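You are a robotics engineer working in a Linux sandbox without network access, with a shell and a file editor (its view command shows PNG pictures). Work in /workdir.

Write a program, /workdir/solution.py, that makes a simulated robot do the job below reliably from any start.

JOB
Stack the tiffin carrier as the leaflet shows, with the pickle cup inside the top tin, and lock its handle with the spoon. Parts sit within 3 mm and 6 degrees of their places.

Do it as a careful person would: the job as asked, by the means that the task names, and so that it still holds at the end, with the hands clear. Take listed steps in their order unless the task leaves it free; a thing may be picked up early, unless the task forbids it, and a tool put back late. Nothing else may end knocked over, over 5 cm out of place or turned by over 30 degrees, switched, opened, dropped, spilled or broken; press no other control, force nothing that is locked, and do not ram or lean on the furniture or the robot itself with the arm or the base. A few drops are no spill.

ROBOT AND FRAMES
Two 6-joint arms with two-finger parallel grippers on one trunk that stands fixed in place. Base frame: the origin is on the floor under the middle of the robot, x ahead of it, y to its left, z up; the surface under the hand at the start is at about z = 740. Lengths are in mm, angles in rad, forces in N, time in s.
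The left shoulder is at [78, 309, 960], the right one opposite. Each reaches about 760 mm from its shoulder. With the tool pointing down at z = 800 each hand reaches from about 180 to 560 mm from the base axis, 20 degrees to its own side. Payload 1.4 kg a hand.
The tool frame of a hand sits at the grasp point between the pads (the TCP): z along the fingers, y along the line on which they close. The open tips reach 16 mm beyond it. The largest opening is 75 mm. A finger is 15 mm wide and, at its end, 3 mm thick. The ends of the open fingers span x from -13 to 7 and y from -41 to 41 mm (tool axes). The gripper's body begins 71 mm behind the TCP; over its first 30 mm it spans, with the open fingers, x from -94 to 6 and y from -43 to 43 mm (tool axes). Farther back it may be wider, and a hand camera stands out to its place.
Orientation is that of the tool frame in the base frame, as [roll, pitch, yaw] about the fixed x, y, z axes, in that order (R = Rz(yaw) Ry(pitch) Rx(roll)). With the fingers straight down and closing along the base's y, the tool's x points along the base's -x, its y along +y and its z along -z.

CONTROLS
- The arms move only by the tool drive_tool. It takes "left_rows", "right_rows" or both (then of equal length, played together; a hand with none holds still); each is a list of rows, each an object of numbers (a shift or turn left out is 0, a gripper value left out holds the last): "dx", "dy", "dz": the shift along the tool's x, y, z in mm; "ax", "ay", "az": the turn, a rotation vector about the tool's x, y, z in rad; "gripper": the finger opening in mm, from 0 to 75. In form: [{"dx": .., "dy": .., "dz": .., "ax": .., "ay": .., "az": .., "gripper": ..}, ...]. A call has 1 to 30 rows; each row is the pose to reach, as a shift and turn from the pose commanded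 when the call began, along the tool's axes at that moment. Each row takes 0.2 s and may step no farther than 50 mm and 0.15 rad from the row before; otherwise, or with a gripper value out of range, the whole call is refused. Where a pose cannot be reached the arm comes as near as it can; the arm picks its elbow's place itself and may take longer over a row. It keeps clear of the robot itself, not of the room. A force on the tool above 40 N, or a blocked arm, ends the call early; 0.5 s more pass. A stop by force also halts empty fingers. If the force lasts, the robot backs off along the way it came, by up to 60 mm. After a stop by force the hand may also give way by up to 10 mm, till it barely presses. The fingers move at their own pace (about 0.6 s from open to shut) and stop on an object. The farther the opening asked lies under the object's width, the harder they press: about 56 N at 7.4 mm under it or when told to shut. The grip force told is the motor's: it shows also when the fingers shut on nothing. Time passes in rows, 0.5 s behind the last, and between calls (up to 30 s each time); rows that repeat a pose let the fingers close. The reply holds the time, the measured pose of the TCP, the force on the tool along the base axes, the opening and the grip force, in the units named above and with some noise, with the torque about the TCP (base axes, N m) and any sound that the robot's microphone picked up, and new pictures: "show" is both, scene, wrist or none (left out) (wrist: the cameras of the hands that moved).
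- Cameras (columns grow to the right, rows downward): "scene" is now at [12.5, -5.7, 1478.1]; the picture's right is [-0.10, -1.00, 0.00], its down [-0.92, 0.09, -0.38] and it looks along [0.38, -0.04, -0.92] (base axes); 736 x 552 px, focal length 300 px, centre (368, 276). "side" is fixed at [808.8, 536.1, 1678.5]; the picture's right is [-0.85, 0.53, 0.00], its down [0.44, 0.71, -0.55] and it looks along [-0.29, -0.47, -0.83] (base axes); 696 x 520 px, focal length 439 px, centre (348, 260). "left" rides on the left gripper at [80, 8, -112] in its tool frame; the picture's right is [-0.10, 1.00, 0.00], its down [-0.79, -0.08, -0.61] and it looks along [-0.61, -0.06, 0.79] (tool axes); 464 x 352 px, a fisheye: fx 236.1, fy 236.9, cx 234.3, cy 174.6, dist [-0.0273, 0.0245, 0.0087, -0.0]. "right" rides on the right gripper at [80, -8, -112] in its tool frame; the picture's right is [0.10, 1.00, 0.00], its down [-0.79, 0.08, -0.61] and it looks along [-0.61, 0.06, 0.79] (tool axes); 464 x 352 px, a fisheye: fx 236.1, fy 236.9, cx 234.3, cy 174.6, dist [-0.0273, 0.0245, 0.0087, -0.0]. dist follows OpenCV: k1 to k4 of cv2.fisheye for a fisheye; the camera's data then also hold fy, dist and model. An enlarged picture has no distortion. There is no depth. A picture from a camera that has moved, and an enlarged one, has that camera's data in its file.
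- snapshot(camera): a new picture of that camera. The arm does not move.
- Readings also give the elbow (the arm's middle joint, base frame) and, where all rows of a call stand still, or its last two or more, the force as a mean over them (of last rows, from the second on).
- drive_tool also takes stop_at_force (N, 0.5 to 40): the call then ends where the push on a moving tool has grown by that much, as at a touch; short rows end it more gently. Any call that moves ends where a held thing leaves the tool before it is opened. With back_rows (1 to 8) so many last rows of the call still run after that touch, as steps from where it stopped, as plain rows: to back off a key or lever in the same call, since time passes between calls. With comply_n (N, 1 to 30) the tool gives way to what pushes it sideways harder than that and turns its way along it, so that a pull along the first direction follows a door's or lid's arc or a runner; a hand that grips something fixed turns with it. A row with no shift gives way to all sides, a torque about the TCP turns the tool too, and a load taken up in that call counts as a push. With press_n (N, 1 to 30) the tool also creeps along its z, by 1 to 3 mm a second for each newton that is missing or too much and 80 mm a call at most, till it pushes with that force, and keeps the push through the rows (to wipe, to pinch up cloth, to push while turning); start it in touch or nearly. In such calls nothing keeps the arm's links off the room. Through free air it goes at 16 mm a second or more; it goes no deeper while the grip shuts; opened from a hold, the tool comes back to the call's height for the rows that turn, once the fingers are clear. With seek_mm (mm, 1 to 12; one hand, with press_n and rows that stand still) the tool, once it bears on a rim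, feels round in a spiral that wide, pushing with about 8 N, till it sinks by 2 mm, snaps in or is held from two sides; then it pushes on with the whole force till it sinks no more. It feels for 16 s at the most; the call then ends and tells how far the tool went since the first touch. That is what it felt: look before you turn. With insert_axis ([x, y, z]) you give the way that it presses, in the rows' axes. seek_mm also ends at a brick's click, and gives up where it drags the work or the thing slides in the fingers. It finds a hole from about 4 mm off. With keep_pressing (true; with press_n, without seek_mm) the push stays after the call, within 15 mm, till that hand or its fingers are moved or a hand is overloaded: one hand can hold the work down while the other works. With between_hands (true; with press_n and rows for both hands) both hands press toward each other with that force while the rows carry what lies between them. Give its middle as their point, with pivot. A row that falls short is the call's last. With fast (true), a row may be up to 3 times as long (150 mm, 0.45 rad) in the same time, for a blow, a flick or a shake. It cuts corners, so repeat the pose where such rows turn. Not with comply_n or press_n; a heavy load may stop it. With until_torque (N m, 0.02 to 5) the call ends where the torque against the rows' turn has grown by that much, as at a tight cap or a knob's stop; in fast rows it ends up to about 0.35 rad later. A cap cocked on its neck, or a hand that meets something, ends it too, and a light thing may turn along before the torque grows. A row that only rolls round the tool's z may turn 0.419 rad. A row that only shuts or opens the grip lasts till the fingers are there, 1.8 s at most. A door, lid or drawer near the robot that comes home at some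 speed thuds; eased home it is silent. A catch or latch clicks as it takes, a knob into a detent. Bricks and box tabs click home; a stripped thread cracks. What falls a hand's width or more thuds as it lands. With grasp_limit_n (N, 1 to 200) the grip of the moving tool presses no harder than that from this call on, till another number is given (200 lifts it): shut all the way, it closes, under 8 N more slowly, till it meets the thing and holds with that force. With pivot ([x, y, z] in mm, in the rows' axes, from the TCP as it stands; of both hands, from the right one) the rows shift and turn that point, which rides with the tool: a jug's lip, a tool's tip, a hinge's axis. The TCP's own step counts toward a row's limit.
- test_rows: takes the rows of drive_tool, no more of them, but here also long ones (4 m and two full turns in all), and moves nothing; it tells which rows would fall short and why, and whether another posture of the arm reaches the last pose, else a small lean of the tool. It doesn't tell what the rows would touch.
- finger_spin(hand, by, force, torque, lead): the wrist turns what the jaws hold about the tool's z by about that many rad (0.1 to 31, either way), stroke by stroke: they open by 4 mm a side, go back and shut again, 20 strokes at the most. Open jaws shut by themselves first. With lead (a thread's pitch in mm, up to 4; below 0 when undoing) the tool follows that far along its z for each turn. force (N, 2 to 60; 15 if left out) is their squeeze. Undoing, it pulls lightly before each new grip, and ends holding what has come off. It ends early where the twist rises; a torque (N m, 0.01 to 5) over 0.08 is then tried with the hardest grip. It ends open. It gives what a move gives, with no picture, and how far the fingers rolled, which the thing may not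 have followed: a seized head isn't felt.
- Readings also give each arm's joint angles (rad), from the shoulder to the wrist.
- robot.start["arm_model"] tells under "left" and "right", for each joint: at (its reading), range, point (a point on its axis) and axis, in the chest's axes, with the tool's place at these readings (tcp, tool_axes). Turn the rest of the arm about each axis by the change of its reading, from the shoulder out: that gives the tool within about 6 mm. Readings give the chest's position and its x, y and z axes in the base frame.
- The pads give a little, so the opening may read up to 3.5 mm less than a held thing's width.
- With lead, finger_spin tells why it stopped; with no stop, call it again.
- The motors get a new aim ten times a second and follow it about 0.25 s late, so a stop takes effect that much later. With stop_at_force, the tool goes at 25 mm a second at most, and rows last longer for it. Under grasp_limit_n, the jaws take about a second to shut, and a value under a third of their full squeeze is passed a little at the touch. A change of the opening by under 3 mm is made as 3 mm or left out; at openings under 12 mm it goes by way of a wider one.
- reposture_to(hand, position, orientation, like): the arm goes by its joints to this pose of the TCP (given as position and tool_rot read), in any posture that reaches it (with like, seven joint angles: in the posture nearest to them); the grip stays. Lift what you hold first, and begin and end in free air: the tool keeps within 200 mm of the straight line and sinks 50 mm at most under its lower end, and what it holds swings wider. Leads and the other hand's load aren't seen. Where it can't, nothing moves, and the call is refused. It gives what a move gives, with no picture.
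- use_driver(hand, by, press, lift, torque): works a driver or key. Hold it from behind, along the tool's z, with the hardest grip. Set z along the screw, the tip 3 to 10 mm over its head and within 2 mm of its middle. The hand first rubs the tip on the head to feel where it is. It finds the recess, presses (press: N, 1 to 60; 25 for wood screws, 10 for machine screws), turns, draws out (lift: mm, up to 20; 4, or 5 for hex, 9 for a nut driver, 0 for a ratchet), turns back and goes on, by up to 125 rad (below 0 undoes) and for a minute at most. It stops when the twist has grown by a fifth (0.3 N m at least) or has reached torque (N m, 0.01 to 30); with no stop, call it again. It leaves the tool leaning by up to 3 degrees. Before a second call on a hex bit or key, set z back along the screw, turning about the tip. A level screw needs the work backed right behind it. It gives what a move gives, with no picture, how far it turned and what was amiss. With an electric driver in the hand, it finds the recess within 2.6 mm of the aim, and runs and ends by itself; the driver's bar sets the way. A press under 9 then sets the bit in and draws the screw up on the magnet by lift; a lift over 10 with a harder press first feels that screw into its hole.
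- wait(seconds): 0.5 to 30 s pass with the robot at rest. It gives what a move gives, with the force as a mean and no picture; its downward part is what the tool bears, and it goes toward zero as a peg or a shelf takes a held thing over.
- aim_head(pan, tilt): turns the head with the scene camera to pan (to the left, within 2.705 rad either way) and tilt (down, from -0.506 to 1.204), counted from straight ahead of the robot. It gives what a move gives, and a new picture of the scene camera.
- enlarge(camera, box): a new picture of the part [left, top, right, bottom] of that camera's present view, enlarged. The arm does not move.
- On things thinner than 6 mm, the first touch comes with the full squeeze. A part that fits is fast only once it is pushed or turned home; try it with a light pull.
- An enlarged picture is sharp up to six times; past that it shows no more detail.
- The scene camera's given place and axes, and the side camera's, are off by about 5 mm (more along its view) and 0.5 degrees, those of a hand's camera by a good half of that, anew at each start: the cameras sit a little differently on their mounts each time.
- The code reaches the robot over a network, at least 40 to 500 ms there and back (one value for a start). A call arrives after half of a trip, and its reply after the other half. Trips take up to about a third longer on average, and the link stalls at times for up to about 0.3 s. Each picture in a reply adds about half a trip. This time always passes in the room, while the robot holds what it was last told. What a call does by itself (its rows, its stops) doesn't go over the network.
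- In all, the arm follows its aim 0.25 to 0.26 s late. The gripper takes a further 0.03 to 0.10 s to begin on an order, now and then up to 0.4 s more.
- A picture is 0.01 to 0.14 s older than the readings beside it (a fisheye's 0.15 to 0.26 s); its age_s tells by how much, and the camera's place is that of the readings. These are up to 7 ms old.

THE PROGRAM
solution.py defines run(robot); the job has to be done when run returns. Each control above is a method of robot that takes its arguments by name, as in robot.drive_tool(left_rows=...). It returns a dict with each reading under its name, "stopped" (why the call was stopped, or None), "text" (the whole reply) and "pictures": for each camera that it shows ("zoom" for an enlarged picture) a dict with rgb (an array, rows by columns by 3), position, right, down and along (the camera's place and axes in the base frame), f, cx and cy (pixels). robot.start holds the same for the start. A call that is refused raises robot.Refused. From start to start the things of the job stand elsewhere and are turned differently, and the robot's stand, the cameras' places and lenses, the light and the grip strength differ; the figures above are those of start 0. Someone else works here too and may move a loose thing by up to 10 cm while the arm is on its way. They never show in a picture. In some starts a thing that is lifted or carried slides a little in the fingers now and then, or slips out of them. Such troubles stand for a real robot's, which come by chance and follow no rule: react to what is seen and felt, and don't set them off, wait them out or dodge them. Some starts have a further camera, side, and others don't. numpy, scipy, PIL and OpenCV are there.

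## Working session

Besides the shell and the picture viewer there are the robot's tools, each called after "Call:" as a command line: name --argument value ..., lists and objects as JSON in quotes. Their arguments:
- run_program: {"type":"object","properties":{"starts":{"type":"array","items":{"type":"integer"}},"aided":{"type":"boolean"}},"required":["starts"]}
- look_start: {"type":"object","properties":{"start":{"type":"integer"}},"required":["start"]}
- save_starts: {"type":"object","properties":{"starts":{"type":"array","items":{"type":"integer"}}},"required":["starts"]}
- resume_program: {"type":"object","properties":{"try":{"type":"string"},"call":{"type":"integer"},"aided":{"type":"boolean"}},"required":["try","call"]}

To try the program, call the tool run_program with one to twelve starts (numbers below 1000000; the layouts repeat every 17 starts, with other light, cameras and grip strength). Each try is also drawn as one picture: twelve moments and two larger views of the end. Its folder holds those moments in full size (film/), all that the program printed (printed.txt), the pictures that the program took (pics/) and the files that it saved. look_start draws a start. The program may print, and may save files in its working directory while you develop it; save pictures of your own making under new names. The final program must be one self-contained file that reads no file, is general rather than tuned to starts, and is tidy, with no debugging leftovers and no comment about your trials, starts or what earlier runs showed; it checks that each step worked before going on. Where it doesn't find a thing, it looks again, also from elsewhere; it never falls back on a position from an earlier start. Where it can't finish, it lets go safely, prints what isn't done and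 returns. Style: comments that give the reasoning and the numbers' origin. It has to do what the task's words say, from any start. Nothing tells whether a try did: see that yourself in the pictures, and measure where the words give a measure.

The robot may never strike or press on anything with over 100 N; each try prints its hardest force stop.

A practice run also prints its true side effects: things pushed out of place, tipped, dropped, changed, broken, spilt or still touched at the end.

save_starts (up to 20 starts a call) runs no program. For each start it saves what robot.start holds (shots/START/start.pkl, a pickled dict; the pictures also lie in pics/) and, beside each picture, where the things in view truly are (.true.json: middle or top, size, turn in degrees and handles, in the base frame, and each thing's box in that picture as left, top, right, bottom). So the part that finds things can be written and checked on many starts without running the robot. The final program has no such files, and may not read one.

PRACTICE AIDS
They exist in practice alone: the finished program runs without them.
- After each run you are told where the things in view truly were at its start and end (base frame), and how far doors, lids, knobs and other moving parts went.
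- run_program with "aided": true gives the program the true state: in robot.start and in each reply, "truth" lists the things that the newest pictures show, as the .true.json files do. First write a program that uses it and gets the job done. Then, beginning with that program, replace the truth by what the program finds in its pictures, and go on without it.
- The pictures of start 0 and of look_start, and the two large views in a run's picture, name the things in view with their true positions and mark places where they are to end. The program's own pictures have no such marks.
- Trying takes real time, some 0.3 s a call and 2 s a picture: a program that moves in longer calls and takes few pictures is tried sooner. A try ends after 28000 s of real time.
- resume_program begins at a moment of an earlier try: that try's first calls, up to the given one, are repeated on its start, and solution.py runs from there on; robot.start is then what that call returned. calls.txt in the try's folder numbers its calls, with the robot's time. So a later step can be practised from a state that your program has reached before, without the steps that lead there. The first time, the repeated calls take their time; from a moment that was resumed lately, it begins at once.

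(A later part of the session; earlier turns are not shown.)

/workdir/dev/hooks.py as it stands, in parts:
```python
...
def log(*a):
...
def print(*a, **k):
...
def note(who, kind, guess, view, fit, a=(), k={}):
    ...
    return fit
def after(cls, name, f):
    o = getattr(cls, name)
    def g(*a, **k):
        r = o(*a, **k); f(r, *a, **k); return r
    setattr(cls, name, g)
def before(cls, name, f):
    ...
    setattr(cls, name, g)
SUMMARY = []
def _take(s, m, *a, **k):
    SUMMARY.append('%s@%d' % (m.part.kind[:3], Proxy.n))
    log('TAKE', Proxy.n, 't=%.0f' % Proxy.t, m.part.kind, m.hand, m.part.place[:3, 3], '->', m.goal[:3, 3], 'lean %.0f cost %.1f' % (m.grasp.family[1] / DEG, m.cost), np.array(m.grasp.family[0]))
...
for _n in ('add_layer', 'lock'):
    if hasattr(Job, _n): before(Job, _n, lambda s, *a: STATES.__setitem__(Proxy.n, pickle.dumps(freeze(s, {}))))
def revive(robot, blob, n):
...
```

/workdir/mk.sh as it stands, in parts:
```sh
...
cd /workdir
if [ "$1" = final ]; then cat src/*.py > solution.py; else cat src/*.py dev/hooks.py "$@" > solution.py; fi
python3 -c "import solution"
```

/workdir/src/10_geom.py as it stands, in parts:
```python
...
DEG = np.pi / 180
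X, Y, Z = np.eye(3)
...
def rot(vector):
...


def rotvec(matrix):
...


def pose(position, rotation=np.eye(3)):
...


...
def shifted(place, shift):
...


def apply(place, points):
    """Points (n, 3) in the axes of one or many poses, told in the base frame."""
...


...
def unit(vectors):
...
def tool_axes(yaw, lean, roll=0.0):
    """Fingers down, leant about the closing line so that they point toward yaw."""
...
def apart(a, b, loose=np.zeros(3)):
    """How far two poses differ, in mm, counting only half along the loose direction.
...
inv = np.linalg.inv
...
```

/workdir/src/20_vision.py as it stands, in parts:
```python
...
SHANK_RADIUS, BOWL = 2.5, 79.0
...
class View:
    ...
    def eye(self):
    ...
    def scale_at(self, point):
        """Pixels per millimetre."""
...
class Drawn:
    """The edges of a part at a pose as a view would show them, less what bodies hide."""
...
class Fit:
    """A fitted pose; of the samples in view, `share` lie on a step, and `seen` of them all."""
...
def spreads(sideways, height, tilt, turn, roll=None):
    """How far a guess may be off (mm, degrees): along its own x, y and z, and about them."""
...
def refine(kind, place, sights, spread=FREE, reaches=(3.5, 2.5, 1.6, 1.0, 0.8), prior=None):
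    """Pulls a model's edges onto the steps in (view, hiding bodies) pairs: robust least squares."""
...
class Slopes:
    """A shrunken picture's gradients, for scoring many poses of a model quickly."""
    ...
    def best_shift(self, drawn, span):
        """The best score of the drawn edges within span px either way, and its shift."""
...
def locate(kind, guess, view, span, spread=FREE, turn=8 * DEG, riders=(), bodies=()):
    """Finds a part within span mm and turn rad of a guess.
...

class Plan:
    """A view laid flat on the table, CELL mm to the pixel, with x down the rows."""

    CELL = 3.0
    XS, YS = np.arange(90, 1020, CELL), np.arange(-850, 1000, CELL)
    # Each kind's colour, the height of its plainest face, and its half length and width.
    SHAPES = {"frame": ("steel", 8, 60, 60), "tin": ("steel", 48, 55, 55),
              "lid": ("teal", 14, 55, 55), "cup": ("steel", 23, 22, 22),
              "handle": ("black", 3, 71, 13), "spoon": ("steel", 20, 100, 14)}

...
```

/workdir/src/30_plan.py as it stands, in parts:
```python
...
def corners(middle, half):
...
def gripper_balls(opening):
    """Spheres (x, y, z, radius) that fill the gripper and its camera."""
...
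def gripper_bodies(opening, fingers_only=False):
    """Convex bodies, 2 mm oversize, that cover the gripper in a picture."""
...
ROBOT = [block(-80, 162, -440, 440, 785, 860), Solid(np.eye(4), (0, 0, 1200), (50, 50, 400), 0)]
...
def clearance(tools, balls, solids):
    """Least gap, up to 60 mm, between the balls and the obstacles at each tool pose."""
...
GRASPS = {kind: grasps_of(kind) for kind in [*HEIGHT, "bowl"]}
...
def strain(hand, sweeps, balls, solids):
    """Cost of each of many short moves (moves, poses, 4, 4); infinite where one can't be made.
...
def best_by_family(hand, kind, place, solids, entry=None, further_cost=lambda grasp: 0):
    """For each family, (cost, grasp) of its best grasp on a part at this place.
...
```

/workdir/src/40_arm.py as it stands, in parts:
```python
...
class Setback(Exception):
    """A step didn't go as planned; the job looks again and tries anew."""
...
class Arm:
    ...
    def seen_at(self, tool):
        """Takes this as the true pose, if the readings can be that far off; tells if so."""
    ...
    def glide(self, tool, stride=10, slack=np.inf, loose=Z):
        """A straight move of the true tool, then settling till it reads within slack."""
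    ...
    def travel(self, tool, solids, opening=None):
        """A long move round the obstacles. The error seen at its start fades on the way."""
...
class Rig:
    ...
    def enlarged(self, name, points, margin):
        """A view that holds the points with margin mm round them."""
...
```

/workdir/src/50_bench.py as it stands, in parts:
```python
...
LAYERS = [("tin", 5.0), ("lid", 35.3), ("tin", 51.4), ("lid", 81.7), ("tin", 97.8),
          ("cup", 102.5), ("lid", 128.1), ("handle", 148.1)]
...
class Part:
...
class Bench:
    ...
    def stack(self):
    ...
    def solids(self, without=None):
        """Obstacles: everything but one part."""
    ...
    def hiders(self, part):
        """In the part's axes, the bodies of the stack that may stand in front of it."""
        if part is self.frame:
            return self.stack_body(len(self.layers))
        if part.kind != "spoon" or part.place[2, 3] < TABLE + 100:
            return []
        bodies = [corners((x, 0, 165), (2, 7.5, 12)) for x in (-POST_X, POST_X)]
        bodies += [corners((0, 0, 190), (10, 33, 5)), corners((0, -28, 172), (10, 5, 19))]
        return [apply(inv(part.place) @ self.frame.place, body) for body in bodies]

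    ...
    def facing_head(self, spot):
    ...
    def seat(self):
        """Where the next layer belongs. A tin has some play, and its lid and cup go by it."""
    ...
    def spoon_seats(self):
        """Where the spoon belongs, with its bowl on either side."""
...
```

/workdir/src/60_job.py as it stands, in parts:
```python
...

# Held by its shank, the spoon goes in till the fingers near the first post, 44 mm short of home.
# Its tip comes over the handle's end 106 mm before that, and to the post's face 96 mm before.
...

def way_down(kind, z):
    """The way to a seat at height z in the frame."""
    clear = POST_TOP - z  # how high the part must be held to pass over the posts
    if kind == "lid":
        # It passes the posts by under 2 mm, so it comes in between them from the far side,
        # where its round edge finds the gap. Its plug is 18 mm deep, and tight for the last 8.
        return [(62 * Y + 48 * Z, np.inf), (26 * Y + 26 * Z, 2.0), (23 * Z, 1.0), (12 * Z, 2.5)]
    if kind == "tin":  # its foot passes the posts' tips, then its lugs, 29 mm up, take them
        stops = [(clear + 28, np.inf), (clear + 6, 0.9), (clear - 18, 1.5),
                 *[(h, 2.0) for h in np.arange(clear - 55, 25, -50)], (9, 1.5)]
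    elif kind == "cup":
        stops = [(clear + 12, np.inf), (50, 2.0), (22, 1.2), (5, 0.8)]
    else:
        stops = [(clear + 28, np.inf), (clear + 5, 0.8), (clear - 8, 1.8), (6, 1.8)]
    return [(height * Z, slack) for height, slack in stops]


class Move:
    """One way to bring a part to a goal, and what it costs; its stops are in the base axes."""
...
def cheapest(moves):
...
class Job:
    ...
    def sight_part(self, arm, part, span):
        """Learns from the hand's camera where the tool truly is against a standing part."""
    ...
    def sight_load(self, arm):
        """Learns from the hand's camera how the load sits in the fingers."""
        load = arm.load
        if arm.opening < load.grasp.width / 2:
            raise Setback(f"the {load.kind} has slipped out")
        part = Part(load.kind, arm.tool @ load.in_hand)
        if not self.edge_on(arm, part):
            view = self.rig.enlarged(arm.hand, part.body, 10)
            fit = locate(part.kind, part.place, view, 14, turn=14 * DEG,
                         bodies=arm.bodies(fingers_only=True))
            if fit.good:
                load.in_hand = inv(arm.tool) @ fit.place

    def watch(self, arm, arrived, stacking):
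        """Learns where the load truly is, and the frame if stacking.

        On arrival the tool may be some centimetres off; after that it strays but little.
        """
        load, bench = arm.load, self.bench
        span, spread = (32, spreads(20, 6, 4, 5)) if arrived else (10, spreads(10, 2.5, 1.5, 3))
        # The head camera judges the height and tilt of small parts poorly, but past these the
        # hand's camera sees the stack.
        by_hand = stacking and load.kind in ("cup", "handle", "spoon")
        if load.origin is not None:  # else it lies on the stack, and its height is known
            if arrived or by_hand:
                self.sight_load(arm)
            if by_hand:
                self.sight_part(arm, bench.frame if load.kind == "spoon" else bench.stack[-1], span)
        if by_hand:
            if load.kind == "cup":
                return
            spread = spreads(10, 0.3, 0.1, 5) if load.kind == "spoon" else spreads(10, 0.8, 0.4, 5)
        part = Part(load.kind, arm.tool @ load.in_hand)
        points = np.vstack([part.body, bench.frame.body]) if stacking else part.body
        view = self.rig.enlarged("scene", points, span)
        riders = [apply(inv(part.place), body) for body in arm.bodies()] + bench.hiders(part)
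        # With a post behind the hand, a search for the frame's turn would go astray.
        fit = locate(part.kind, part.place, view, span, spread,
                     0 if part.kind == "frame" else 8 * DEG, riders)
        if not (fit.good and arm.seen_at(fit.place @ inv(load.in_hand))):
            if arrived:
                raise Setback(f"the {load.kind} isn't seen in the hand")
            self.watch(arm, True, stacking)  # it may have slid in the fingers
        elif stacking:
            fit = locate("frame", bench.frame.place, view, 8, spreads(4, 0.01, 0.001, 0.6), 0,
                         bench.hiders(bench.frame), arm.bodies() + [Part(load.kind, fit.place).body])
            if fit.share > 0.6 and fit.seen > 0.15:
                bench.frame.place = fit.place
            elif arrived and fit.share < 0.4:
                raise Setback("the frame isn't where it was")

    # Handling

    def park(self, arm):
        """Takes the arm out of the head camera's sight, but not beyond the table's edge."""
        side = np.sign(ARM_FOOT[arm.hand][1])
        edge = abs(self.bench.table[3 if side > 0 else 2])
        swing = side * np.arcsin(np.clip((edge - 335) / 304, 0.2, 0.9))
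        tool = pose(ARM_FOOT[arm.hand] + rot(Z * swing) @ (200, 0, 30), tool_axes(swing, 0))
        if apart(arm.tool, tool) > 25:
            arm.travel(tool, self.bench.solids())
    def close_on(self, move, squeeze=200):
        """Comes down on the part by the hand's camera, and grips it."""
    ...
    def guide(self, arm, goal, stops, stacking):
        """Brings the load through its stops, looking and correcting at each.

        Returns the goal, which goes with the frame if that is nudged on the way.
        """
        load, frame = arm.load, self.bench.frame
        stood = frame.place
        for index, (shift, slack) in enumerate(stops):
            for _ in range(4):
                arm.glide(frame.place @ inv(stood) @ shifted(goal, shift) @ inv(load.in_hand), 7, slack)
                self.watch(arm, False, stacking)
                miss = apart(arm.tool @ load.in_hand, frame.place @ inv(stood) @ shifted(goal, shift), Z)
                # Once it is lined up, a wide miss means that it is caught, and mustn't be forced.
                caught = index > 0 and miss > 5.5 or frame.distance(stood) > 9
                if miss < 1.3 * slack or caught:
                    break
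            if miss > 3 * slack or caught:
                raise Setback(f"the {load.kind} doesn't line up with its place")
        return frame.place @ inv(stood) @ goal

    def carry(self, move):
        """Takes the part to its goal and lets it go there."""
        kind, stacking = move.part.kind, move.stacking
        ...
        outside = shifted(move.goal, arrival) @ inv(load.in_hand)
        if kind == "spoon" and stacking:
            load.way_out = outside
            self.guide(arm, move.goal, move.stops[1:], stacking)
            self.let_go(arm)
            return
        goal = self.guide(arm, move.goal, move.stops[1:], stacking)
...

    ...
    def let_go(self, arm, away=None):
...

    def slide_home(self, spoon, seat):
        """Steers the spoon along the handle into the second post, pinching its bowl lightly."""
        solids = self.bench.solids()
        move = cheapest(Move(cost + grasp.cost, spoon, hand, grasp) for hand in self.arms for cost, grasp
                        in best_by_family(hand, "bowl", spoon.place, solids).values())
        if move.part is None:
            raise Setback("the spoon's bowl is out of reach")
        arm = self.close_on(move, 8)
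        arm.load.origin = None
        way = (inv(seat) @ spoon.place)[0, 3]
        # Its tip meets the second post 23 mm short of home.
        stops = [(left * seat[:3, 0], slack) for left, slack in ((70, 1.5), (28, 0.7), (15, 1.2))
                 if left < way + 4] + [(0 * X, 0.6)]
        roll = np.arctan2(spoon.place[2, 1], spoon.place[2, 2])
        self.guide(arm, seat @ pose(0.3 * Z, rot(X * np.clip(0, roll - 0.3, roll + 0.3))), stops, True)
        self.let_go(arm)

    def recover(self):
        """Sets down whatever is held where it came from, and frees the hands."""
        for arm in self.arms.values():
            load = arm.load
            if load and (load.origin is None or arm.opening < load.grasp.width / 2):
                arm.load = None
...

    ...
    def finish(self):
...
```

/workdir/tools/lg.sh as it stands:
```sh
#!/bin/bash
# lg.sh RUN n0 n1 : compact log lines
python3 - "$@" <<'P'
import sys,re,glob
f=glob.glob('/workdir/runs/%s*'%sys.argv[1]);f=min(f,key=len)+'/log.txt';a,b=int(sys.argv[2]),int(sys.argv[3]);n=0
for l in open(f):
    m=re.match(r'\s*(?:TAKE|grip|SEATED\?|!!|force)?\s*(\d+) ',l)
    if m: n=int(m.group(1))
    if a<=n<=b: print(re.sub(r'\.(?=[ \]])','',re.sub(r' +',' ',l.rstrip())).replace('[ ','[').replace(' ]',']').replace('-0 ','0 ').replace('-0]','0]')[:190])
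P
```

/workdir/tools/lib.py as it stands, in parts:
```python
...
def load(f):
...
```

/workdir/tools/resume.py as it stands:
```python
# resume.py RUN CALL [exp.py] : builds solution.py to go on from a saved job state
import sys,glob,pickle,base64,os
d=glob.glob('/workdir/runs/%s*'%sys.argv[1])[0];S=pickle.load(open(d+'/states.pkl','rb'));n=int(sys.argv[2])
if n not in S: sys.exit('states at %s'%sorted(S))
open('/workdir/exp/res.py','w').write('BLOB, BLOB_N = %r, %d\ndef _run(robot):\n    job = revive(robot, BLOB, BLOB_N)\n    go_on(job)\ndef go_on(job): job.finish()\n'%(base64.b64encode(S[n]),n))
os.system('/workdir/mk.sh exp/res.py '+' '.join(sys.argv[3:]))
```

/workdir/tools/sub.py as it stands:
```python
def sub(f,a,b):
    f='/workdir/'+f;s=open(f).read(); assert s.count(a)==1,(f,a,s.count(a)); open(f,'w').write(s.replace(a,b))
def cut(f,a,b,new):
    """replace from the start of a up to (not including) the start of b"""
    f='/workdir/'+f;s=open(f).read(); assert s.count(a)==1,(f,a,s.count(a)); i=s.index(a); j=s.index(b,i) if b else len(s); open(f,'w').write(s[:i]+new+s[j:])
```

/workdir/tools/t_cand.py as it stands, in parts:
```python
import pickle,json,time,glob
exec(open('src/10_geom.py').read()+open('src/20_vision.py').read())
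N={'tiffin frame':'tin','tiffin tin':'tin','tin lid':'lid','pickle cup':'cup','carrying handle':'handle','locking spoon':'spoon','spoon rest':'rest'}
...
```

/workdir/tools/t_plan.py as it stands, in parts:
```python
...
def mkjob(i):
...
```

```bash
cd /workdir && tools/lg.sh 028_start10 0 999 | cut -c1-200; python3 tools/show.py 028_start10 4 400 525 529 533 537 527 531 535 539
```

```text
 511 examine spoon 0.68/0.57 [199.4 -45 761] t15.0 y-76 d[-1.6 1 0] r[0 0 1.6] F[0 0 0] T 194 -52 761 y-75 t15
TAKE 511 t=0 spoon right [199.4 -45 761] -> [450 -250 744.5] lean 30 cost 8.0 -30.0
 513 sight_part spoon 0.82/0.82 [192.7 -57.3 762] t12.7 y-76 d[-6.7 -12.3 1] r[-2.1 2 0] F[1 0 1] T 194 -52 761 y-75 t15
 515 sight_part spoon 0.82/0.82 [198.8 -44.8 761.2] t15.0 y-76 d[-0.5 0.3 0.2] r[0.3 0.1 -0.1] F[0 0 2] T 194 -52 761 y-75 t15
 517 sight_part spoon 0.79/0.79 [198.6 -45 760.2] t16.0 y-76 d[-0.8 0 -0.8] r[-0.3 -1.1 0.3] F[1 0 2] T 194 -52 761 y-75 t15
 grip 518 0 -> 3.4 shift [6.1 9.9 -0.5] skew [2.1 -1 -0.1] sag [-0.7 -0.4 -0.2 -0.5 0.1 0.3] F [1.2 0.9 2.3]
 520 sight_load spoon 0.99/0.46 [200.3 -44.7 790.5] t12.5 y-77 d[0.9 1.8 1.2] r[0.2 1.6 -1.4] F[1 0 -3] T 193 -53 790 y-75 t15
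 in hand off [-2.1 -0.9 -0.5] [-0.7 -1 1.7]
520 lifted [193.0, -53.0, 790.0] -75.0 15 [782.0, 797.0]
 522 sight_load spoon 1.00/0.46 [449 -251.7 794.6] t0.9 y-151 d[1.9 -1.7 1.9] r[0.5 -0.2 -1.8] F[-4 1 1] T 447 -250 796 y-149 t2
 in hand off [-2.1 -1.2 -2.1] [0.4 -1.3 1.3]
522 arrived [447.0, -250.0, 796.0] -149.0 2 [790.0, 802.0]
 527 go_on handle 0.70/0.70 [348.6 -13.7 891.3] t5.0 y-92 d[-4.9 -16.7 3.4] r[-3.4 3.7 3.6] F[1 -1 2] T 348 -3 889 y-96 t0
 531 go_on handle 0.70/0.70 [345.5 -8.7 894.1] t4.1 y-93 d[-8.1 -11.6 6.2] r[-3 2.8 2.8] F[-2 2 -2] T 348 -3 889 y-96 t0
 535 go_on handle 0.73/0.73 [343.3 -11.8 889.5] t5.5 y-93 d[-10.3 -14.7 1.6] r[-4 3.8 2.4] F[0 4 -2] T 348 -3 889 y-96 t0
 539 go_on handle 0.59/0.59 [345.5 -6.8 895.7] t3.7 y-94 d[-8.1 -9.7 7.7] r[-2.4 2.8 2.3] F[1 -2 1] T 348 -3 889 y-96 t0
```

View /workdir/view/a.png

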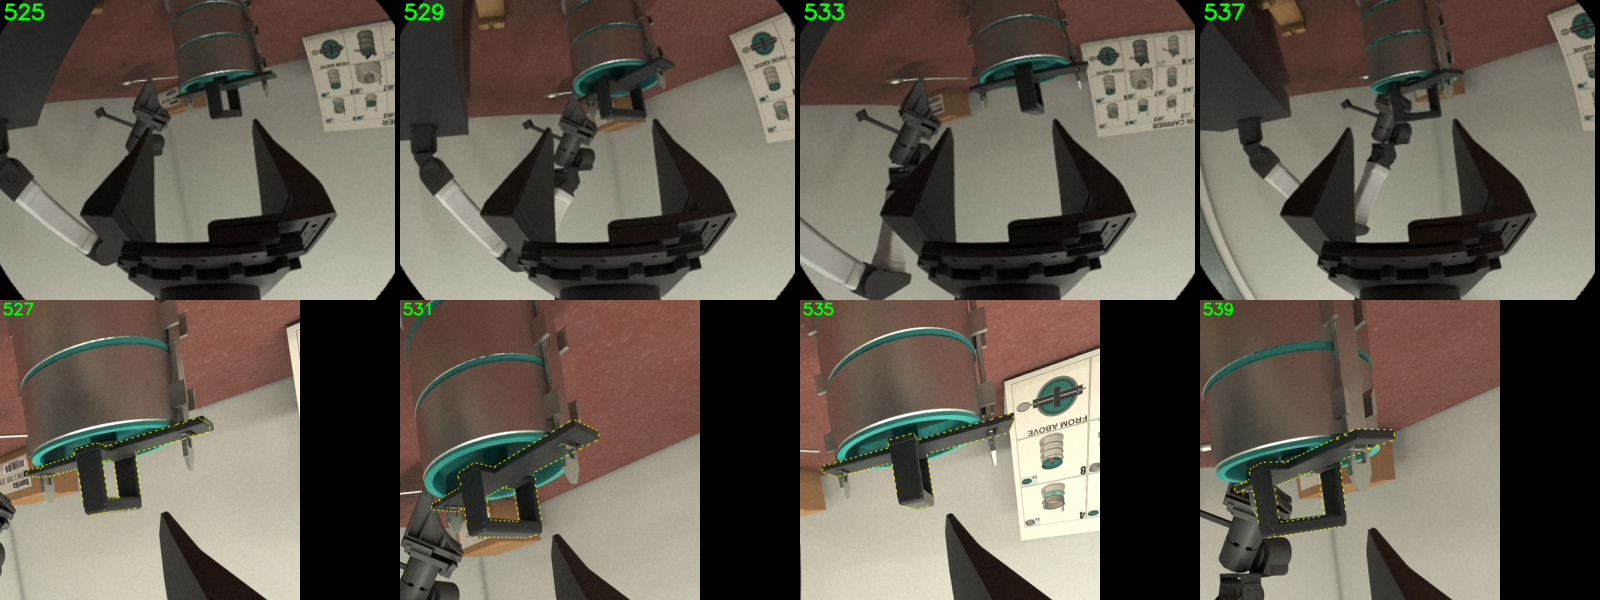

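```bash
cd /workdir && cat > /tmp/a.py <<'E'
sys_argv=[]
exec(open('/workdir/tools/t_plan.py').read().split("if __name__")[0])
j=mkjob(10);b=j.bench;b.loose=[]
for site in((355,2),(405,-30)):
  b.frame.place=b.facing_head(np.array([*site,740.]));b.layers=[]
  for k,z in LAYERS: b.layers.append(Part(k,pose(Z*z)))
  for rel in(44,50):
    G=b.spoon_seats()[0]@pose((rel,0,.6));print(site,rel)
    for lean in(0,10,20,30):
      o=[]
      for g in GRASPS['spoon']:
        if abs(g.family[1]/DEG-lean)<1 and g.family[0] in(-52.5,-45,-30,-15,0):
            W=G@pose(114*X);d=Drawn('spoon',W,b.plan.view,[apply(W@g.tool,x) for x in gripper_bodies(g.width)])
            S=np.array([G@pose(s*X)@g.tool for s in(150,0)])
            o.append('%d: g%.0f h%.2f s%.1f'%(g.family[0],clearance(S,gripper_balls(15),b.solids()).min(),1-len(d.pixels)/d.total,strain('right',S[None],gripper_balls(15),b.solids())[0]))
      print(' ',lean,' | '.join(o))
E
python3 /tmp/a.py
```

```text
(355, 2) 44
  0 -52: g-2 h0.09 sinf | -45: g-2 h0.09 sinf | -30: g0 h0.09 sinf | -15: g-0 h0.11 sinf | 0: g1 h0.48 sinf
  10 -52: g-2 h0.07 sinf | -45: g-1 h0.07 sinf | -30: g3 h0.09 sinf | -15: g3 h0.11 sinf | 0: g4 h0.29 sinf
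  20 -52: g0 h0.07 sinf | -45: g2 h0.07 sinf | -30: g3 h0.09 sinf | -15: g4 h0.10 sinf | 0: g5 h0.32 s4.0
  30 -52: g2 h0.07 sinf | -45: g2 h0.07 sinf | -30: g2 h0.09 sinf | -15: g4 h0.11 sinf | 0: g6 h0.39 s3.6
(355, 2) 50
  0 -52: g1 h0.09 sinf | -45: g1 h0.09 sinf | -30: g2 h0.09 sinf | -15: g1 h0.11 sinf | 0: g2 h0.48 sinf
  10 -52: g4 h0.07 sinf | -45: g4 h0.07 sinf | -30: g6 h0.09 sinf | -15: g7 h0.11 s3.9 | 0: g7 h0.28 s3.0
  20 -52: g6 h0.07 sinf | -45: g6 h0.07 sinf | -30: g8 h0.09 sinf | -15: g9 h0.10 s2.9 | 0: g10 h0.33 s1.8
  30 -52: g7 h0.07 sinf | -45: g8 h0.07 sinf | -30: g8 h0.09 sinf | -15: g9 h0.11 s3.0 | 0: g10 h0.40 s1.8
(405, -30) 44
  0 -52: g-2 h0.09 sinf | -45: g-2 h0.09 sinf | -30: g0 h0.09 sinf | -15: g-0 h0.11 sinf | 0: g1 h0.15 sinf
  10 -52: g-2 h0.09 sinf | -45: g-1 h0.07 sinf | -30: g3 h0.07 sinf | -15: g3 h0.09 sinf | 0: g4 h0.22 sinf
  20 -52: g0 h0.07 sinf | -45: g2 h0.07 sinf | -30: g3 h0.09 sinf | -15: g4 h0.10 sinf | 0: g5 h0.24 s4.0
  30 -52: g2 h0.07 sinf | -45: g2 h0.07 sinf | -30: g2 h0.09 sinf | -15: g4 h0.10 sinf | 0: g6 h0.34 s3.6
(405, -30) 50
  0 -52: g1 h0.09 sinf | -45: g1 h0.09 sinf | -30: g2 h0.09 sinf | -15: g1 h0.11 sinf | 0: g2 h0.16 sinf
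  10 -52: g4 h0.09 sinf | -45: g4 h0.07 sinf | -30: g6 h0.07 sinf | -15: g7 h0.09 s5.5 | 0: g7 h0.22 s3.0
  20 -52: g6 h0.07 sinf | -45: g6 h0.07 sinf | -30: g8 h0.09 sinf | -15: g9 h0.10 s3.6 | 0: g10 h0.24 s1.8
  30 -52: g7 h0.07 sinf | -45: g8 h0.07 sinf | -30: g8 h0.09 sinf | -15: g9 h0.10 s3.7 | 0: g10 h0.34 s1.8
```

```bash
cd /workdir && cp -r src bak/src_1500 && python3 - <<'E'
exec(open('tools/sub.py').read())
f='src/60_job.py'
cut(f,'# Held by its shank','def way_down','''# Held by its shank, the spoon goes in till the fingers near the handle, 58 mm short of home.
# Its tip comes over the handle's end 93 mm before that, and to the first post 82 mm before.
THREADED = pose((58, 0, 0.6))  # from its seat; the window is 1.3 mm higher than the shank
THREADING = [(140 * X + 6 * Z, np.inf), (101 * X + 2 * Z, 1.0), (86 * X, 0.7), (75 * X, 1.3),
             (58 * X, 1.5), (30 * X, 1.5), (0 * X, 1.5)]
# In the frame's axes, where the left hand looks on meanwhile: 30 degrees off the head's sight
# of the shank. From lower down, the grey shank would stand against the walls.
WITNESS = pose((-9, -103, 268), tool_axes(60 * DEG, 53 * DEG))


''')
cut(f,'        # The head camera judges the height and tilt of small parts poorly','        part = Part(load.kind, arm.tool @ load.in_hand)\n        points','''        # The head camera judges the height and tilt of small parts poorly. Past the cup and the
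        # handle, the hand's own camera sees the stack; the spoon has the other hand as a witness.
        by_hand = stacking and load.kind in ("cup", "handle")
        witnessed = stacking and load.kind == "spoon"
        if arrived or by_hand:
            self.sight_load(arm)
        if by_hand:
            self.sight_part(arm, bench.stack[-1], span)
            if load.kind == "cup":
                return
            spread = spreads(10, 0.8, 0.4, 5)
''')
cut(f,'        riders = [apply(inv(part.place), body) for body in arm.bodies()]','        if not (fit.good and arm.seen_at(fit.place @ inv(load.in_hand))):','''        riders = [apply(inv(part.place), body) for body in arm.bodies()]
        others = [self.arms["left"].bodies()] * witnessed
        # With a post behind the hand, a search for the frame's turn would go astray.
        fit = locate(part.kind, part.place, view, span, spread,
                     0 if part.kind == "frame" else 8 * DEG, riders + bench.hiders(part))
        if witnessed and fit.good:
            fit = self.witness(fit.place, view, riders, arrived)
''')
sub(f,'        others = [self.arms["left"].bodies()] * witnessed\n','')
sub(f,'''                         bench.hiders(bench.frame), arm.bodies() + [Part(load.kind, fit.place).body])''',
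'''                         bench.hiders(bench.frame), hands + [Part(load.kind, fit.place).body])''')
sub(f,'''        elif stacking:
            fit = locate("frame"''','''        elif stacking:
            hands = [body for each in self.arms.values() for body in each.bodies()]
            fit = locate("frame"''')
sub(f,'''    # Handling
''','''    def post_witness(self):
        """Brings the left hand's camera to the stack, and learns its pose from the handle."""
        arm, bench = self.arms["left"], self.bench
        arm.travel(bench.frame.place @ WITNESS, bench.solids(), 75)
        self.sight_part(arm, bench.stack[-1], 36)

    def witness(self, place, head_view, riders, unsure):
        """The spoon's pose by the head's view and the left hand's together."""
        spoon = Part("spoon", place)
        bodies = [apply(place, body) for body in riders + self.bench.hiders(spoon)]
        view = self.rig.enlarged("left", spoon.body, 25 if unsure else 12)
        fingers = self.arms["left"].bodies(fingers_only=True)
        return triangulate("spoon", place, [(head_view, bodies), (view, bodies + fingers)],
                           15 if unsure else 6, spreads(20, 10, 5, 5, roll=6 if unsure else 0.05))

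    # Handling
''')
cut(f,'        load, frame = arm.load, self.bench.frame\n','                # Once it is lined up','''        load, frame = arm.load, self.bench.frame
        stood = frame.place
        # What counts is the end that goes in first, across the way that it goes.
        lead, way = (pose(-100 * X), goal[:3, 0]) if load.kind == "spoon" else (np.eye(4), Z)
        for index, (shift, slack) in enumerate(stops):
            stop = inv(stood) @ shifted(goal, shift)
            for _ in range(4):
                arm.glide(frame.place @ stop @ inv(load.in_hand), 7, slack, way)
                self.watch(arm, False, stacking)
                miss = apart(arm.tool @ load.in_hand @ lead, frame.place @ stop @ lead, way)
''')
sub(f,'''        self.watch(arm, True, stacking)
        outside = shifted(move.goal, arrival) @ inv(load.in_hand)
''','''        if kind == "spoon" and stacking:
            self.post_witness()
        self.watch(arm, True, stacking)
        outside = shifted(move.goal, arrival) @ inv(load.in_hand)
''')
cut(f,'    def slide_home(self','    def recover(self','''    def slide_home(self, spoon, seat):
        """Steers the spoon along the handle into the second post, pinching its bowl lightly."""
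        self.post_witness()
        fit = self.witness(spoon.place, self.rig.enlarged("scene", spoon.body, 12), [], True)
        spoon.place = fit.place
        move = cheapest(Move(cost, spoon, "right", grasp) for cost, grasp in best_by_family(
            "right", "bowl", spoon.place, self.bench.solids(), None, lambda g: g.cost).values())
        if move.part is None or not fit.good:
            raise Setback("the spoon's bowl isn't in view and in reach")
        arm = self.close_on(move, 8)
        arm.load.origin = None
        self.sight_load(arm)
        self.watch(arm, False, True)
        way = (inv(seat) @ spoon.place)[0, 3]
        # Its tip meets the second post 23 mm short of home.
        stops = [(left * seat[:3, 0], slack) for left, slack in ((55, 1.3), (28, 0.7), (16, 1.2))
                 if left < way + 8] + [(0 * X, 0.5)]
        roll = np.arctan2(spoon.place[2, 1], spoon.place[2, 2])
        self.guide(arm, seat @ pose(0.6 * Z, rot(X * np.clip(0, roll - 0.3, roll + 0.3))), stops, True)
        self.let_go(arm)

''')
sub('src/20_vision.py','''class Plan:
''','''def triangulate(kind, place, sights, span, spread):
    """Slides each end of a long part along the first view's sight till the second view agrees."""
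    (first, _), (second, bodies) = sights
    sight = unit(place[:3, 3] - first.eye)
    hinge = unit(np.cross(sight, place[:3, 0])) / 100  # a mm at the spoon's ends
    steps = np.arange(-span, span + 1, 1.5)
    slopes = Slopes(second, 0.8 * second.scale_at(place[:3, 3]))
    tries = [pose(place[:3, 3] + depth * sight, rot(tip * hinge) @ place[:3, :3])
             for depth, tip in itertools.product(steps, steps)]
    best = max(tries, key=lambda each: slopes.best_shift(Drawn(kind, each, second, bodies), 0)[0])
    fit = refine(kind, best, sights, spread, (2.5, 1.6, 1.0, 0.8), prior=place)
    agreed = refine(kind, fit.place, sights[1:], spread / 1000, (0.8,))
    return fit if agreed.share > 0.45 else Fit(place)


class Plan:
''')
sub('src/50_bench.py','''        bodies += [corners((0, 0, 190), (10, 33, 5)), corners((0, -28, 172), (10, 5, 19))]
''','''        bodies += [corners((0, 0, 190), (10, 33, 5)), corners((0, -28, 172), (10, 5, 19))]  # arch
''')
sub('dev/hooks.py','def after(cls','''_triangulate = triangulate
def triangulate(kind, place, sights, span, spread):
    fit = _triangulate(kind, place, sights, span, spread)
    note('stereo', kind, place, sights[1][0], fit, (span, spread), dict(bodies=sights[1][1]))
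    if JOB:
        P = inv(JOB[0].bench.spoon_seats()[0]) @ fit.place
        log('       tip', apply(P, -100 * X[None])[0], 'bowl', apply(P, BOWL * X[None])[0], 'rot', rotvec(P[:3, :3]) / DEG, 'agree %.2f' % refine(kind, fit.place, sights[1:], spread / 1000, (0.8,)).share)
    return fit
JOB = []
def after(cls''')
sub('dev/hooks.py','SUMMARY = []\n','SUMMARY = []\nbefore(Job, "achieve", lambda s, *a: JOB.insert(0, s))\n')
E
cat > exp/e25.py <<'E'
def go_on(job):
    b=job.bench;b.loose=[];b.fixtures[0]=ROBOT[0]
    def rec(): raise RuntimeError('stop')
    job.recover=rec
    job.finish()
E
python3 tools/resume.py 024_start10 508 exp/e25.py; sed -i 's/if hasattr(Job, _n): before(Job, _n, lambda s, \*a: STATES.__setitem__(Proxy.n, pickle.dumps(freeze(s, {}))))/if hasattr(Job, _n): before(Job, _n, lambda s, *a: STATES.__setitem__(Proxy.n, pickle.dumps(freeze(s, {}))))/' dev/hooks.py; sed -i 's/    def rec(): raise/    def rec(s): raise/; s/job.recover=rec/Job.recover=rec/' exp/e25.py; python3 tools/resume.py 024_start10 508 exp/e25.py
```

```text
(no output)
```

Call:
resume_program --try "024_start10" --call 508 --aided true

```text
start 10: the program ran to its end; ended at 954 s after 98 calls; force stops 0; side effects: none; picture: runs/029_start10/film.png
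truly, at the start (base frame, mm): tiffin frame middle [404.0, 7.0, 829.0], turned -95.0 degrees; tiffin tin middle [520.0, 186.0, 764.0], turned -118.0 degrees; tin lid middle [312.0, 173.0, 750.0], turned -92.0 degrees; tiffin tin middle [586.0, -75.0, 764.0], turned 104.0 degrees; tin lid middle [340.0, -147.0, 750.0], turned -79.0 degrees; tiffin tin middle [366.0, 466.0, 764.0], turned -42.0 degrees; tin lid middle [364.0, -316.0, 750.0], turned 48.0 degrees; pickle cup middle [316.0, 278.0, 752.0], turned -176.0 degrees; carrying handle middle [285.0, 20.0, 763.0], turned -90.0 degrees; locking spoon middle [194.0, -52.0, 761.0], turned -75.0 degrees; spoon rest middle [193.0, -47.0, 752.0], turned -75.0 degrees
truly, at the end (base frame, mm): tiffin frame middle [348.0, -4.0, 829.0], turned -95.0 degrees; tiffin tin middle [349.0, -5.0, 815.0], turned 85.0 degrees; tin lid middle [349.0, -6.0, 878.0], turned -69.0 degrees; tiffin tin middle [349.0, -5.0, 862.0], turned -95.0 degrees; tin lid middle [348.0, -5.0, 785.0], turned -64.0 degrees; tiffin tin middle [348.0, -4.0, 769.0], turned -95.0 degrees; tin lid middle [349.0, -4.0, 832.0], turned -158.0 degrees; carrying handle middle [348.0, -3.0, 912.0], turned -95.0 degrees; locking spoon middle [341.0, -82.0, 892.0], turned -93.0 degrees
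(most recent call last):
  File "solution.py", line 2022, in run
    try: _run(Proxy(robot))
         ~~~~^^^^^^^^^^^^^^
  File "solution.py", line 2029, in _run
    go_on(job)
    ~~~~~^^^^^
  File "solution.py", line 2035, in go_on
    job.finish()
    ~~~~~~~~~~^^
  File "solution.py", line 1916, in finish
    self.achieve(self.lock)
    ~~~~~~~~~~~~^^^^^^^^^^^
  File "solution.py", line 1985, in g
    f(*a, **k); return o(*a, **k)
                       ~^^^^^^^^^
  File "solution.py", line 1906, in achieve
    self.recover()
    ~~~~~~~~~~~~^^
  File "solution.py", line 2033, in rec
    def rec(s): raise RuntimeError('stop')
                ^^^^^^^^^^^^^^^^^^^^^^^^^^
RuntimeError: stop

spo@511 cpu 12
```

```bash
cd /workdir && tools/lg.sh 029_start10 518 999 | grep -v "watch frame" | cut -c1-130 | head -75
```

```text
 519 sight_part spoon 0.73/0.68 [199.9 -43.1 761.5] t13.2 y-76 d[0.5 1.9 0.5] r[1.1 2.3 -0.5] F[1 -1 1] T 194 -52 761 y-75 t15
 522 sight_part spoon 0.73/0.73 [199.4 -44.6 760] t13.8 y-76 d[0 0.4 -1] r[-0.8 1 0] F[0 0 0] T 194 -52 761 y-75 t15
 grip 523 0 -> 3.4 shift [4.9 7.7 0.8] skew [0.6 -2.7 0.6] sag [-1.7 -1.5 0.2 -3.1 1.2 -0.4] F [-1.8 -0.9 0.9]
 525 sight_load spoon 0.99/0.47 [199.8 -46.2 792.4] t11.4 y-76 d[1 -1.2 -0.4] r[-2 4.4 -0.7] F[1 -1 -2] T 193 -52 792 y-75 t12
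 in hand off [1.4 -0.7 -0.4] [-3.7 0.7 3]
 528 sight_part handle 0.73/0.73 [342 -12.9 892.4] t4.6 y-94 d[-11.6 -15.8 4.5] r[-3.5 3 2.2] F[0 0 2] T 348 -3 889 y-96 t0
 529 sight_load spoon 0.99/0.46 [332.1 -217 899.9] t1.3 y-95 d[0.5 -0.7 0.7] r[0 -0.5 -0.3] F[0 0 2] T 332 -218 897 y-94 t5
 in hand off [1.6 -1.1 -1.5] [-3.1 0.6 3]
 530 watch spoon 0.98/0.87 [333 -210.8 903.1] t4.8 y-94 d[0.9 6.2 3.2] r[0.3 -3.5 1.3] F[0 0 2] T 332 -218 897 y-94 t5
 531 stereo spoon 0.76/0.66 [335.2 -212.2 899.1] t5.0 y-95 d[2.2 -1.5 -4] r[-0.9 -0.2 -0.5] F[0 0 2] T 332 -218 897 y-94 t5
 tip [94.6 0.3 3.5] bowl [273.6 3.1 4.6] rot [4.6 -0.3 0.9] agree 0.53
 536 watch spoon 0.98/0.88 [335.1 -175.7 899.7] t0.4 y-96 d[-0.6 0.6 1.4] r[0.3 0.3 0] F[0 0 -1] T 332 -182 897 y-95 t1
 537 stereo spoon 0.76/0.67 [335.6 -176.3 898.6] t0.5 y-95 d[0.6 -0.6 -1.1] r[0.1 0 0.1] F[0 0 -1] T 332 -182 897 y-95 t1
 tip [58.9 -1.1 4.2] bowl [237.9 -1.3 2.9] rot [-0.4 0.4 -0.1] agree 0.54
 539 watch spoon 0.96/0.85 [336.5 -176.4 899.5] t0.2 y-96 d[-0.6 0.4 1.6] r[0.1 0.3 -0.1] F[1 0 0] T 334 -183 896 y-95 t1
 540 stereo spoon 0.74/0.66 [337.5 -177.1 897.6] t0.2 y-96 d[1 -0.7 -1.9] r[-0.3 0 -0.2] F[1 0 0] T 334 -183 896 y-95 t1
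 tip [59.5 1.3 2.1] bowl [238.5 0 2.8] rot [-0.3 -0.2 -0.4] agree 0.52
 543 watch spoon 0.96/0.87 [337.8 -161.4 897.4] t0.5 y-95 d[-0.4 0.6 1.6] r[0.2 0 0.1] F[0 -1 0] T 335 -168 895 y-94 t1
 544 stereo spoon 0.75/0.65 [338.6 -162 895.9] t0.5 y-95 d[0.8 -0.6 -1.5] r[-0.1 0 0] F[0 -1 0] T 335 -168 895 y-94 t1
 tip [44.4 0 1] bowl [223.4 0.1 0.7] rot [0 0.1 0] agree 0.53
 548 watch spoon 0.92/0.81 [338.6 -150 896.5] t0.8 y-95 d[-0.9 0.7 0.7] r[0.4 0 0.2] F[1 0 0] T 335 -156 895 y-95 t1
 549 stereo spoon 0.72/0.59 [338.8 -149.9 896.1] t0.6 y-96 d[0.2 0 -0.4] r[-0.4 0 -0.2] F[1 0 0] T 335 -156 895 y-95 t1
 tip [32.3 -0.4 1.2] bowl [211.3 -0.8 0.8] rot [0 0.2 -0.1] agree 0.48
 551 watch spoon 0.85/0.76 [340.7 -135.9 896.8] t0.8 y-95 d[0.1 -0.9 0.5] r[0.5 0.1 0.1] F[-4 -1 -1] T 337 -142 895 y-95 t1
 552 stereo spoon 0.00/0.00 [340.7 -135.9 896.8] t0.8 y-95 d[0 0 0] r[0 0 0] F[-4 -1 -1] T 337 -142 895 y-95 t1
 tip [18.2 -0.3 2.4] bowl [197.2 0.1 1] rot [0.1 0.4 0.1] agree 0.36
 553 sight_load spoon 0.95/0.45 [340.5 -135.4 896.1] t0.2 y-95 d[-0.1 -0.4 -0.1] r[-0.1 0.6 0.2] F[-4 -1 -1] T 337 -142 895 y-95 t
 in hand off [2 -1.1 -1.6] [-3.6 0.8 3.2]
 554 watch spoon 0.83/0.74 [339.3 -135.2 899.3] t1.2 y-95 d[-1.2 0.2 3.2] r[1.1 -0.4 0.3] F[-4 -1 -1] T 337 -142 895 y-95 t1
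 555 stereo spoon 0.69/0.59 [341 -135.8 896.3] t0.3 y-95 d[1.7 -0.7 -3] r[-0.9 0.8 -0.6] F[-4 -1 -1] T 337 -142 895 y-95 t1
 tip [18.1 0.3 1.3] bowl [197.1 0 1.1] rot [-0.7 0.1 -0.1] agree 0.52
 557 watch spoon 0.75/0.63 [342.6 -107.4 897.2] t1.0 y-95 d[-0.7 0 0.8] r[0.5 -0.5 0.3] F[-3 -1 -1] T 338 -113 896 y-94 t1
 558 stereo spoon 0.66/0.52 [343 -107.3 896.5] t0.8 y-95 d[0.4 0.1 -0.7] r[-0.7 0.1 -0.4] F[-3 -1 -1] T 338 -113 896 y-94 t1
 tip [-10.5 -0.4 1] bowl [168.5 -0.4 1.5] rot [0.3 -0.2 0] agree 0.57
 561 watch spoon 0.69/0.56 [345.4 -75.9 897.5] t0.9 y-95 d[-1.5 1.2 0.6] r[0.6 0 0.7] F[0 1 0] T 341 -82 896 y-94 t1
 562 stereo spoon 0.63/0.49 [345.6 -75.9 897.2] t0.8 y-95 d[0.2 0 -0.3] r[-0.1 0 0] F[0 1 0] T 341 -82 896 y-94 t1
 tip [-42.1 -1.5 2.8] bowl [136.9 -0.2 1.2] rot [0 0.5 0.4] agree 0.57
 563 watch spoon 0.65/0.54 [345.3 -75.8 897.8] t1.0 y-95 d[-0.2 0.1 0.6] r[0.2 -0.1 0.1] F[0 1 0] T 341 -82 896 y-94 t1
 564 stereo spoon 0.62/0.47 [345.5 -75.9 897.3] t0.9 y-95 d[0.2 -0.1 -0.4] r[-0.1 0 0] F[0 1 0] T 341 -82 896 y-94 t1
 tip [-42 -1.6 3.1] bowl [137 -0.3 1.2] rot [0 0.6 0.4] agree 0.56
 565 watch spoon 0.69/0.57 [345.1 -75.9 898.1] t1.2 y-95 d[-0.4 0.1 0.7] r[0.4 0 0.2] F[0 1 0] T 341 -82 896 y-94 t1
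 566 stereo spoon 0.64/0.50 [345.8 -75.9 896.9] t0.6 y-95 d[0.6 -0.1 -1.1] r[-0.6 0.1 -0.3] F[0 1 0] T 341 -82 896 y-94 t1
 tip [-42 -1.2 2.2] bowl [137 -0.1 1.2] rot [0 0.3 0.4] agree 0.59
 567 watch spoon 0.66/0.54 [345.4 -75.9 897.7] t1.0 y-95 d[-0.4 0 0.7] r[0.5 -0.1 0.2] F[0 1 0] T 341 -82 896 y-94 t1
 568 stereo spoon 0.62/0.47 [345.5 -75.9 897.3] t0.9 y-95 d[0.2 0 -0.3] r[-0.2 0 -0.1] F[0 1 0] T 341 -82 896 y-94 t1
 tip [-42 -1.7 3.1] bowl [137 -0.2 1.2] rot [0.1 0.6 0.5] agree 0.57
 grip 569 15 -> 14.5 shift [3.1 8 0.4] skew [0.7 -4 1.1] sag [-1 0.7 -3.2 3.6 0.8 1.2] F [0.2 0.2 0.2]
 573 examine frame 0.83/0.61 [355.2 2 739.9] t0.5 y-95 d[0 0.1 0.1] r[0 0 0.1] F[0 0 -1] T 348 -4 740 y-95 t0
 574 examine spoon 0.40/0.40 [346 -68.3 895.4] t18.0 y-104 d[-4.5 -35.2 0] r[2.8 18.3 -8.3] F[0 0 -1] T 341 -82 892 y-93 t22
 575 examine spoon 0.28/0.28 [360.6 -11.7 895.6] t16.4 y76 d[3.4 -48.3 0] r[2.6 16.7 -8.9] F[0 0 -1] T 341 -82 892 y-93 t22
 576 examine spoon 0.49/0.49 [346.8 -66.5 895.3] t14.0 y-104 d[3 36.3 0] r[2.2 14.3 -8.7] F[0 0 -1] T 341 -82 892 y-93 t22
 577 examine spoon 0.19/0.19 [345 52.8 895.7] t0.5 y84 d[-18.9 -53.5 0] r[0 -0.1 -0.7] F[0 0 -1] T 341 -82 892 y-93 t22
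 579 examine spoon 0.38/0.38 [427.3 -110.6 744.5] t1.0 y-105 d[-2 -5 0] r[0 0 0.2] F[0 0 -1] T 341 -82 892 y-93 t22
 580 examine spoon 0.21/0.21 [377.5 -257.4 744.5] t1.0 y67 d[0.4 4.7 0] r[0 0 -0.5] F[0 0 -1] T 341 -82 892 y-93 t22
 581 examine spoon 0.16/0.16 [752.8 542.4 744.5] t1.0 y-153 d[-1.8 0.4 0] r[0 0 -0.4] F[0 0 -1] T 341 -82 892 y-93 t22
 582 examine spoon 0.19/0.19 [756.9 87.3 744.5] t1.0 y178 d[-3.8 -0.4 0] r[0 0 0.5] F[0 0 -1] T 341 -82 892 y-93 t22
 585 examine spoon 0.33/0.33 [424.2 -154.4 758.9] t2.5 y-106 d[-12.9 4.6 14.4] r[-0.3 1.9 -0.9] F[-3 -3 -2] T 341 -82 892 y-93 t22
 586 examine spoon 0.33/0.33 [469.3 -36.4 742.8] t3.2 y-103 d[-2.4 -0.1 -1.7] r[4.1 0.6 2] F[-3 -3 -2] T 341 -82 892 y-93 t22
 587 examine spoon 0.21/0.21 [378.5 -308.4 751.3] t4.0 y68 d[-5.2 7.8 6.8] r[0 -3.5 0.7] F[-3 -3 -2] T 341 -82 892 y-93 t22
 591 examine spoon 0.45/0.45 [898.4 -301.4 742.4] t22.7 y-81 d[-19.6 -7.9 -2.1] r[2.4 22.8 13.6] F[-2 2 -2] T 341 -82 892 y-93 t22
 592 examine spoon 0.27/0.27 [476.3 -269.3 745.7] t3.4 y-112 d[-7.8 -16.7 1.2] r[1 3.1 -2.5] F[-2 2 -2] T 341 -82 892 y-93 t22
 593 examine spoon 0.40/0.40 [741.7 550.5 753] t11.3 y167 d[-19.1 -11.2 8.5] r[10.8 -3.6 -0.7] F[-2 2 -2] T 341 -82 892 y-93 t22
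 597 examine spoon 0.48/0.48 [424.2 8.7 736.8] t0.7 y-101 d[2.9 4.2 -7.7] r[1.6 -0.6 1.1] F[-2 -1 -1] T 341 -82 892 y-93 t22
 598 examine spoon 0.29/0.29 [438.9 94.8 744.9] t6.5 y80 d[-7.6 -35.5 0.4] r[5.4 -0.7 -0.2] F[-2 -1 -1] T 341 -82 892 y-93 t22
 599 examine spoon 0.03/0.03 [441.3 -734 744.7] t1.5 y156 d[13.6 7 0.2] r[0.4 0.3 0.8] F[-2 -1 -1] T 341 -82 892 y-93 t22
 603 examine spoon 0.45/0.45 [892 -253.5 745] t24.3 y86 d[-13.4 5.1 0.5] r[-3.4 24.2 -4.7] F[-2 -1 -2] T 341 -82 892 y-93 t22
 604 examine spoon 0.30/0.30 [222.7 765.1 746.5] t1.6 y-176 d[-6.9 -1.1 2] r[-1.3 -0.1 -0.9] F[-2 -1 -2] T 341 -82 892 y-93 t22
 605 examine spoon 0.46/0.46 [887.2 -92.4 744.3] t24.5 y-95 d[-27.7 27.8 -0.2] r[-0.6 24.4 -1] F[-2 -1 -2] T 341 -82 892 y-93 t22
Traceback (most recent call last):
 File "solution.py", line 1903, in achieve
 if step(tries > 0):
 ~~~~^^^^^^^^^^^
 File "solution.py", line 1985, in g
 f(*a, **k); return o(*a, **k)
 ~^^^^^^^^^
```

```bash
cd /workdir && python3 tools/show.py 029_start10 2 760 544 564 563 576
```

```text
(no output)
```

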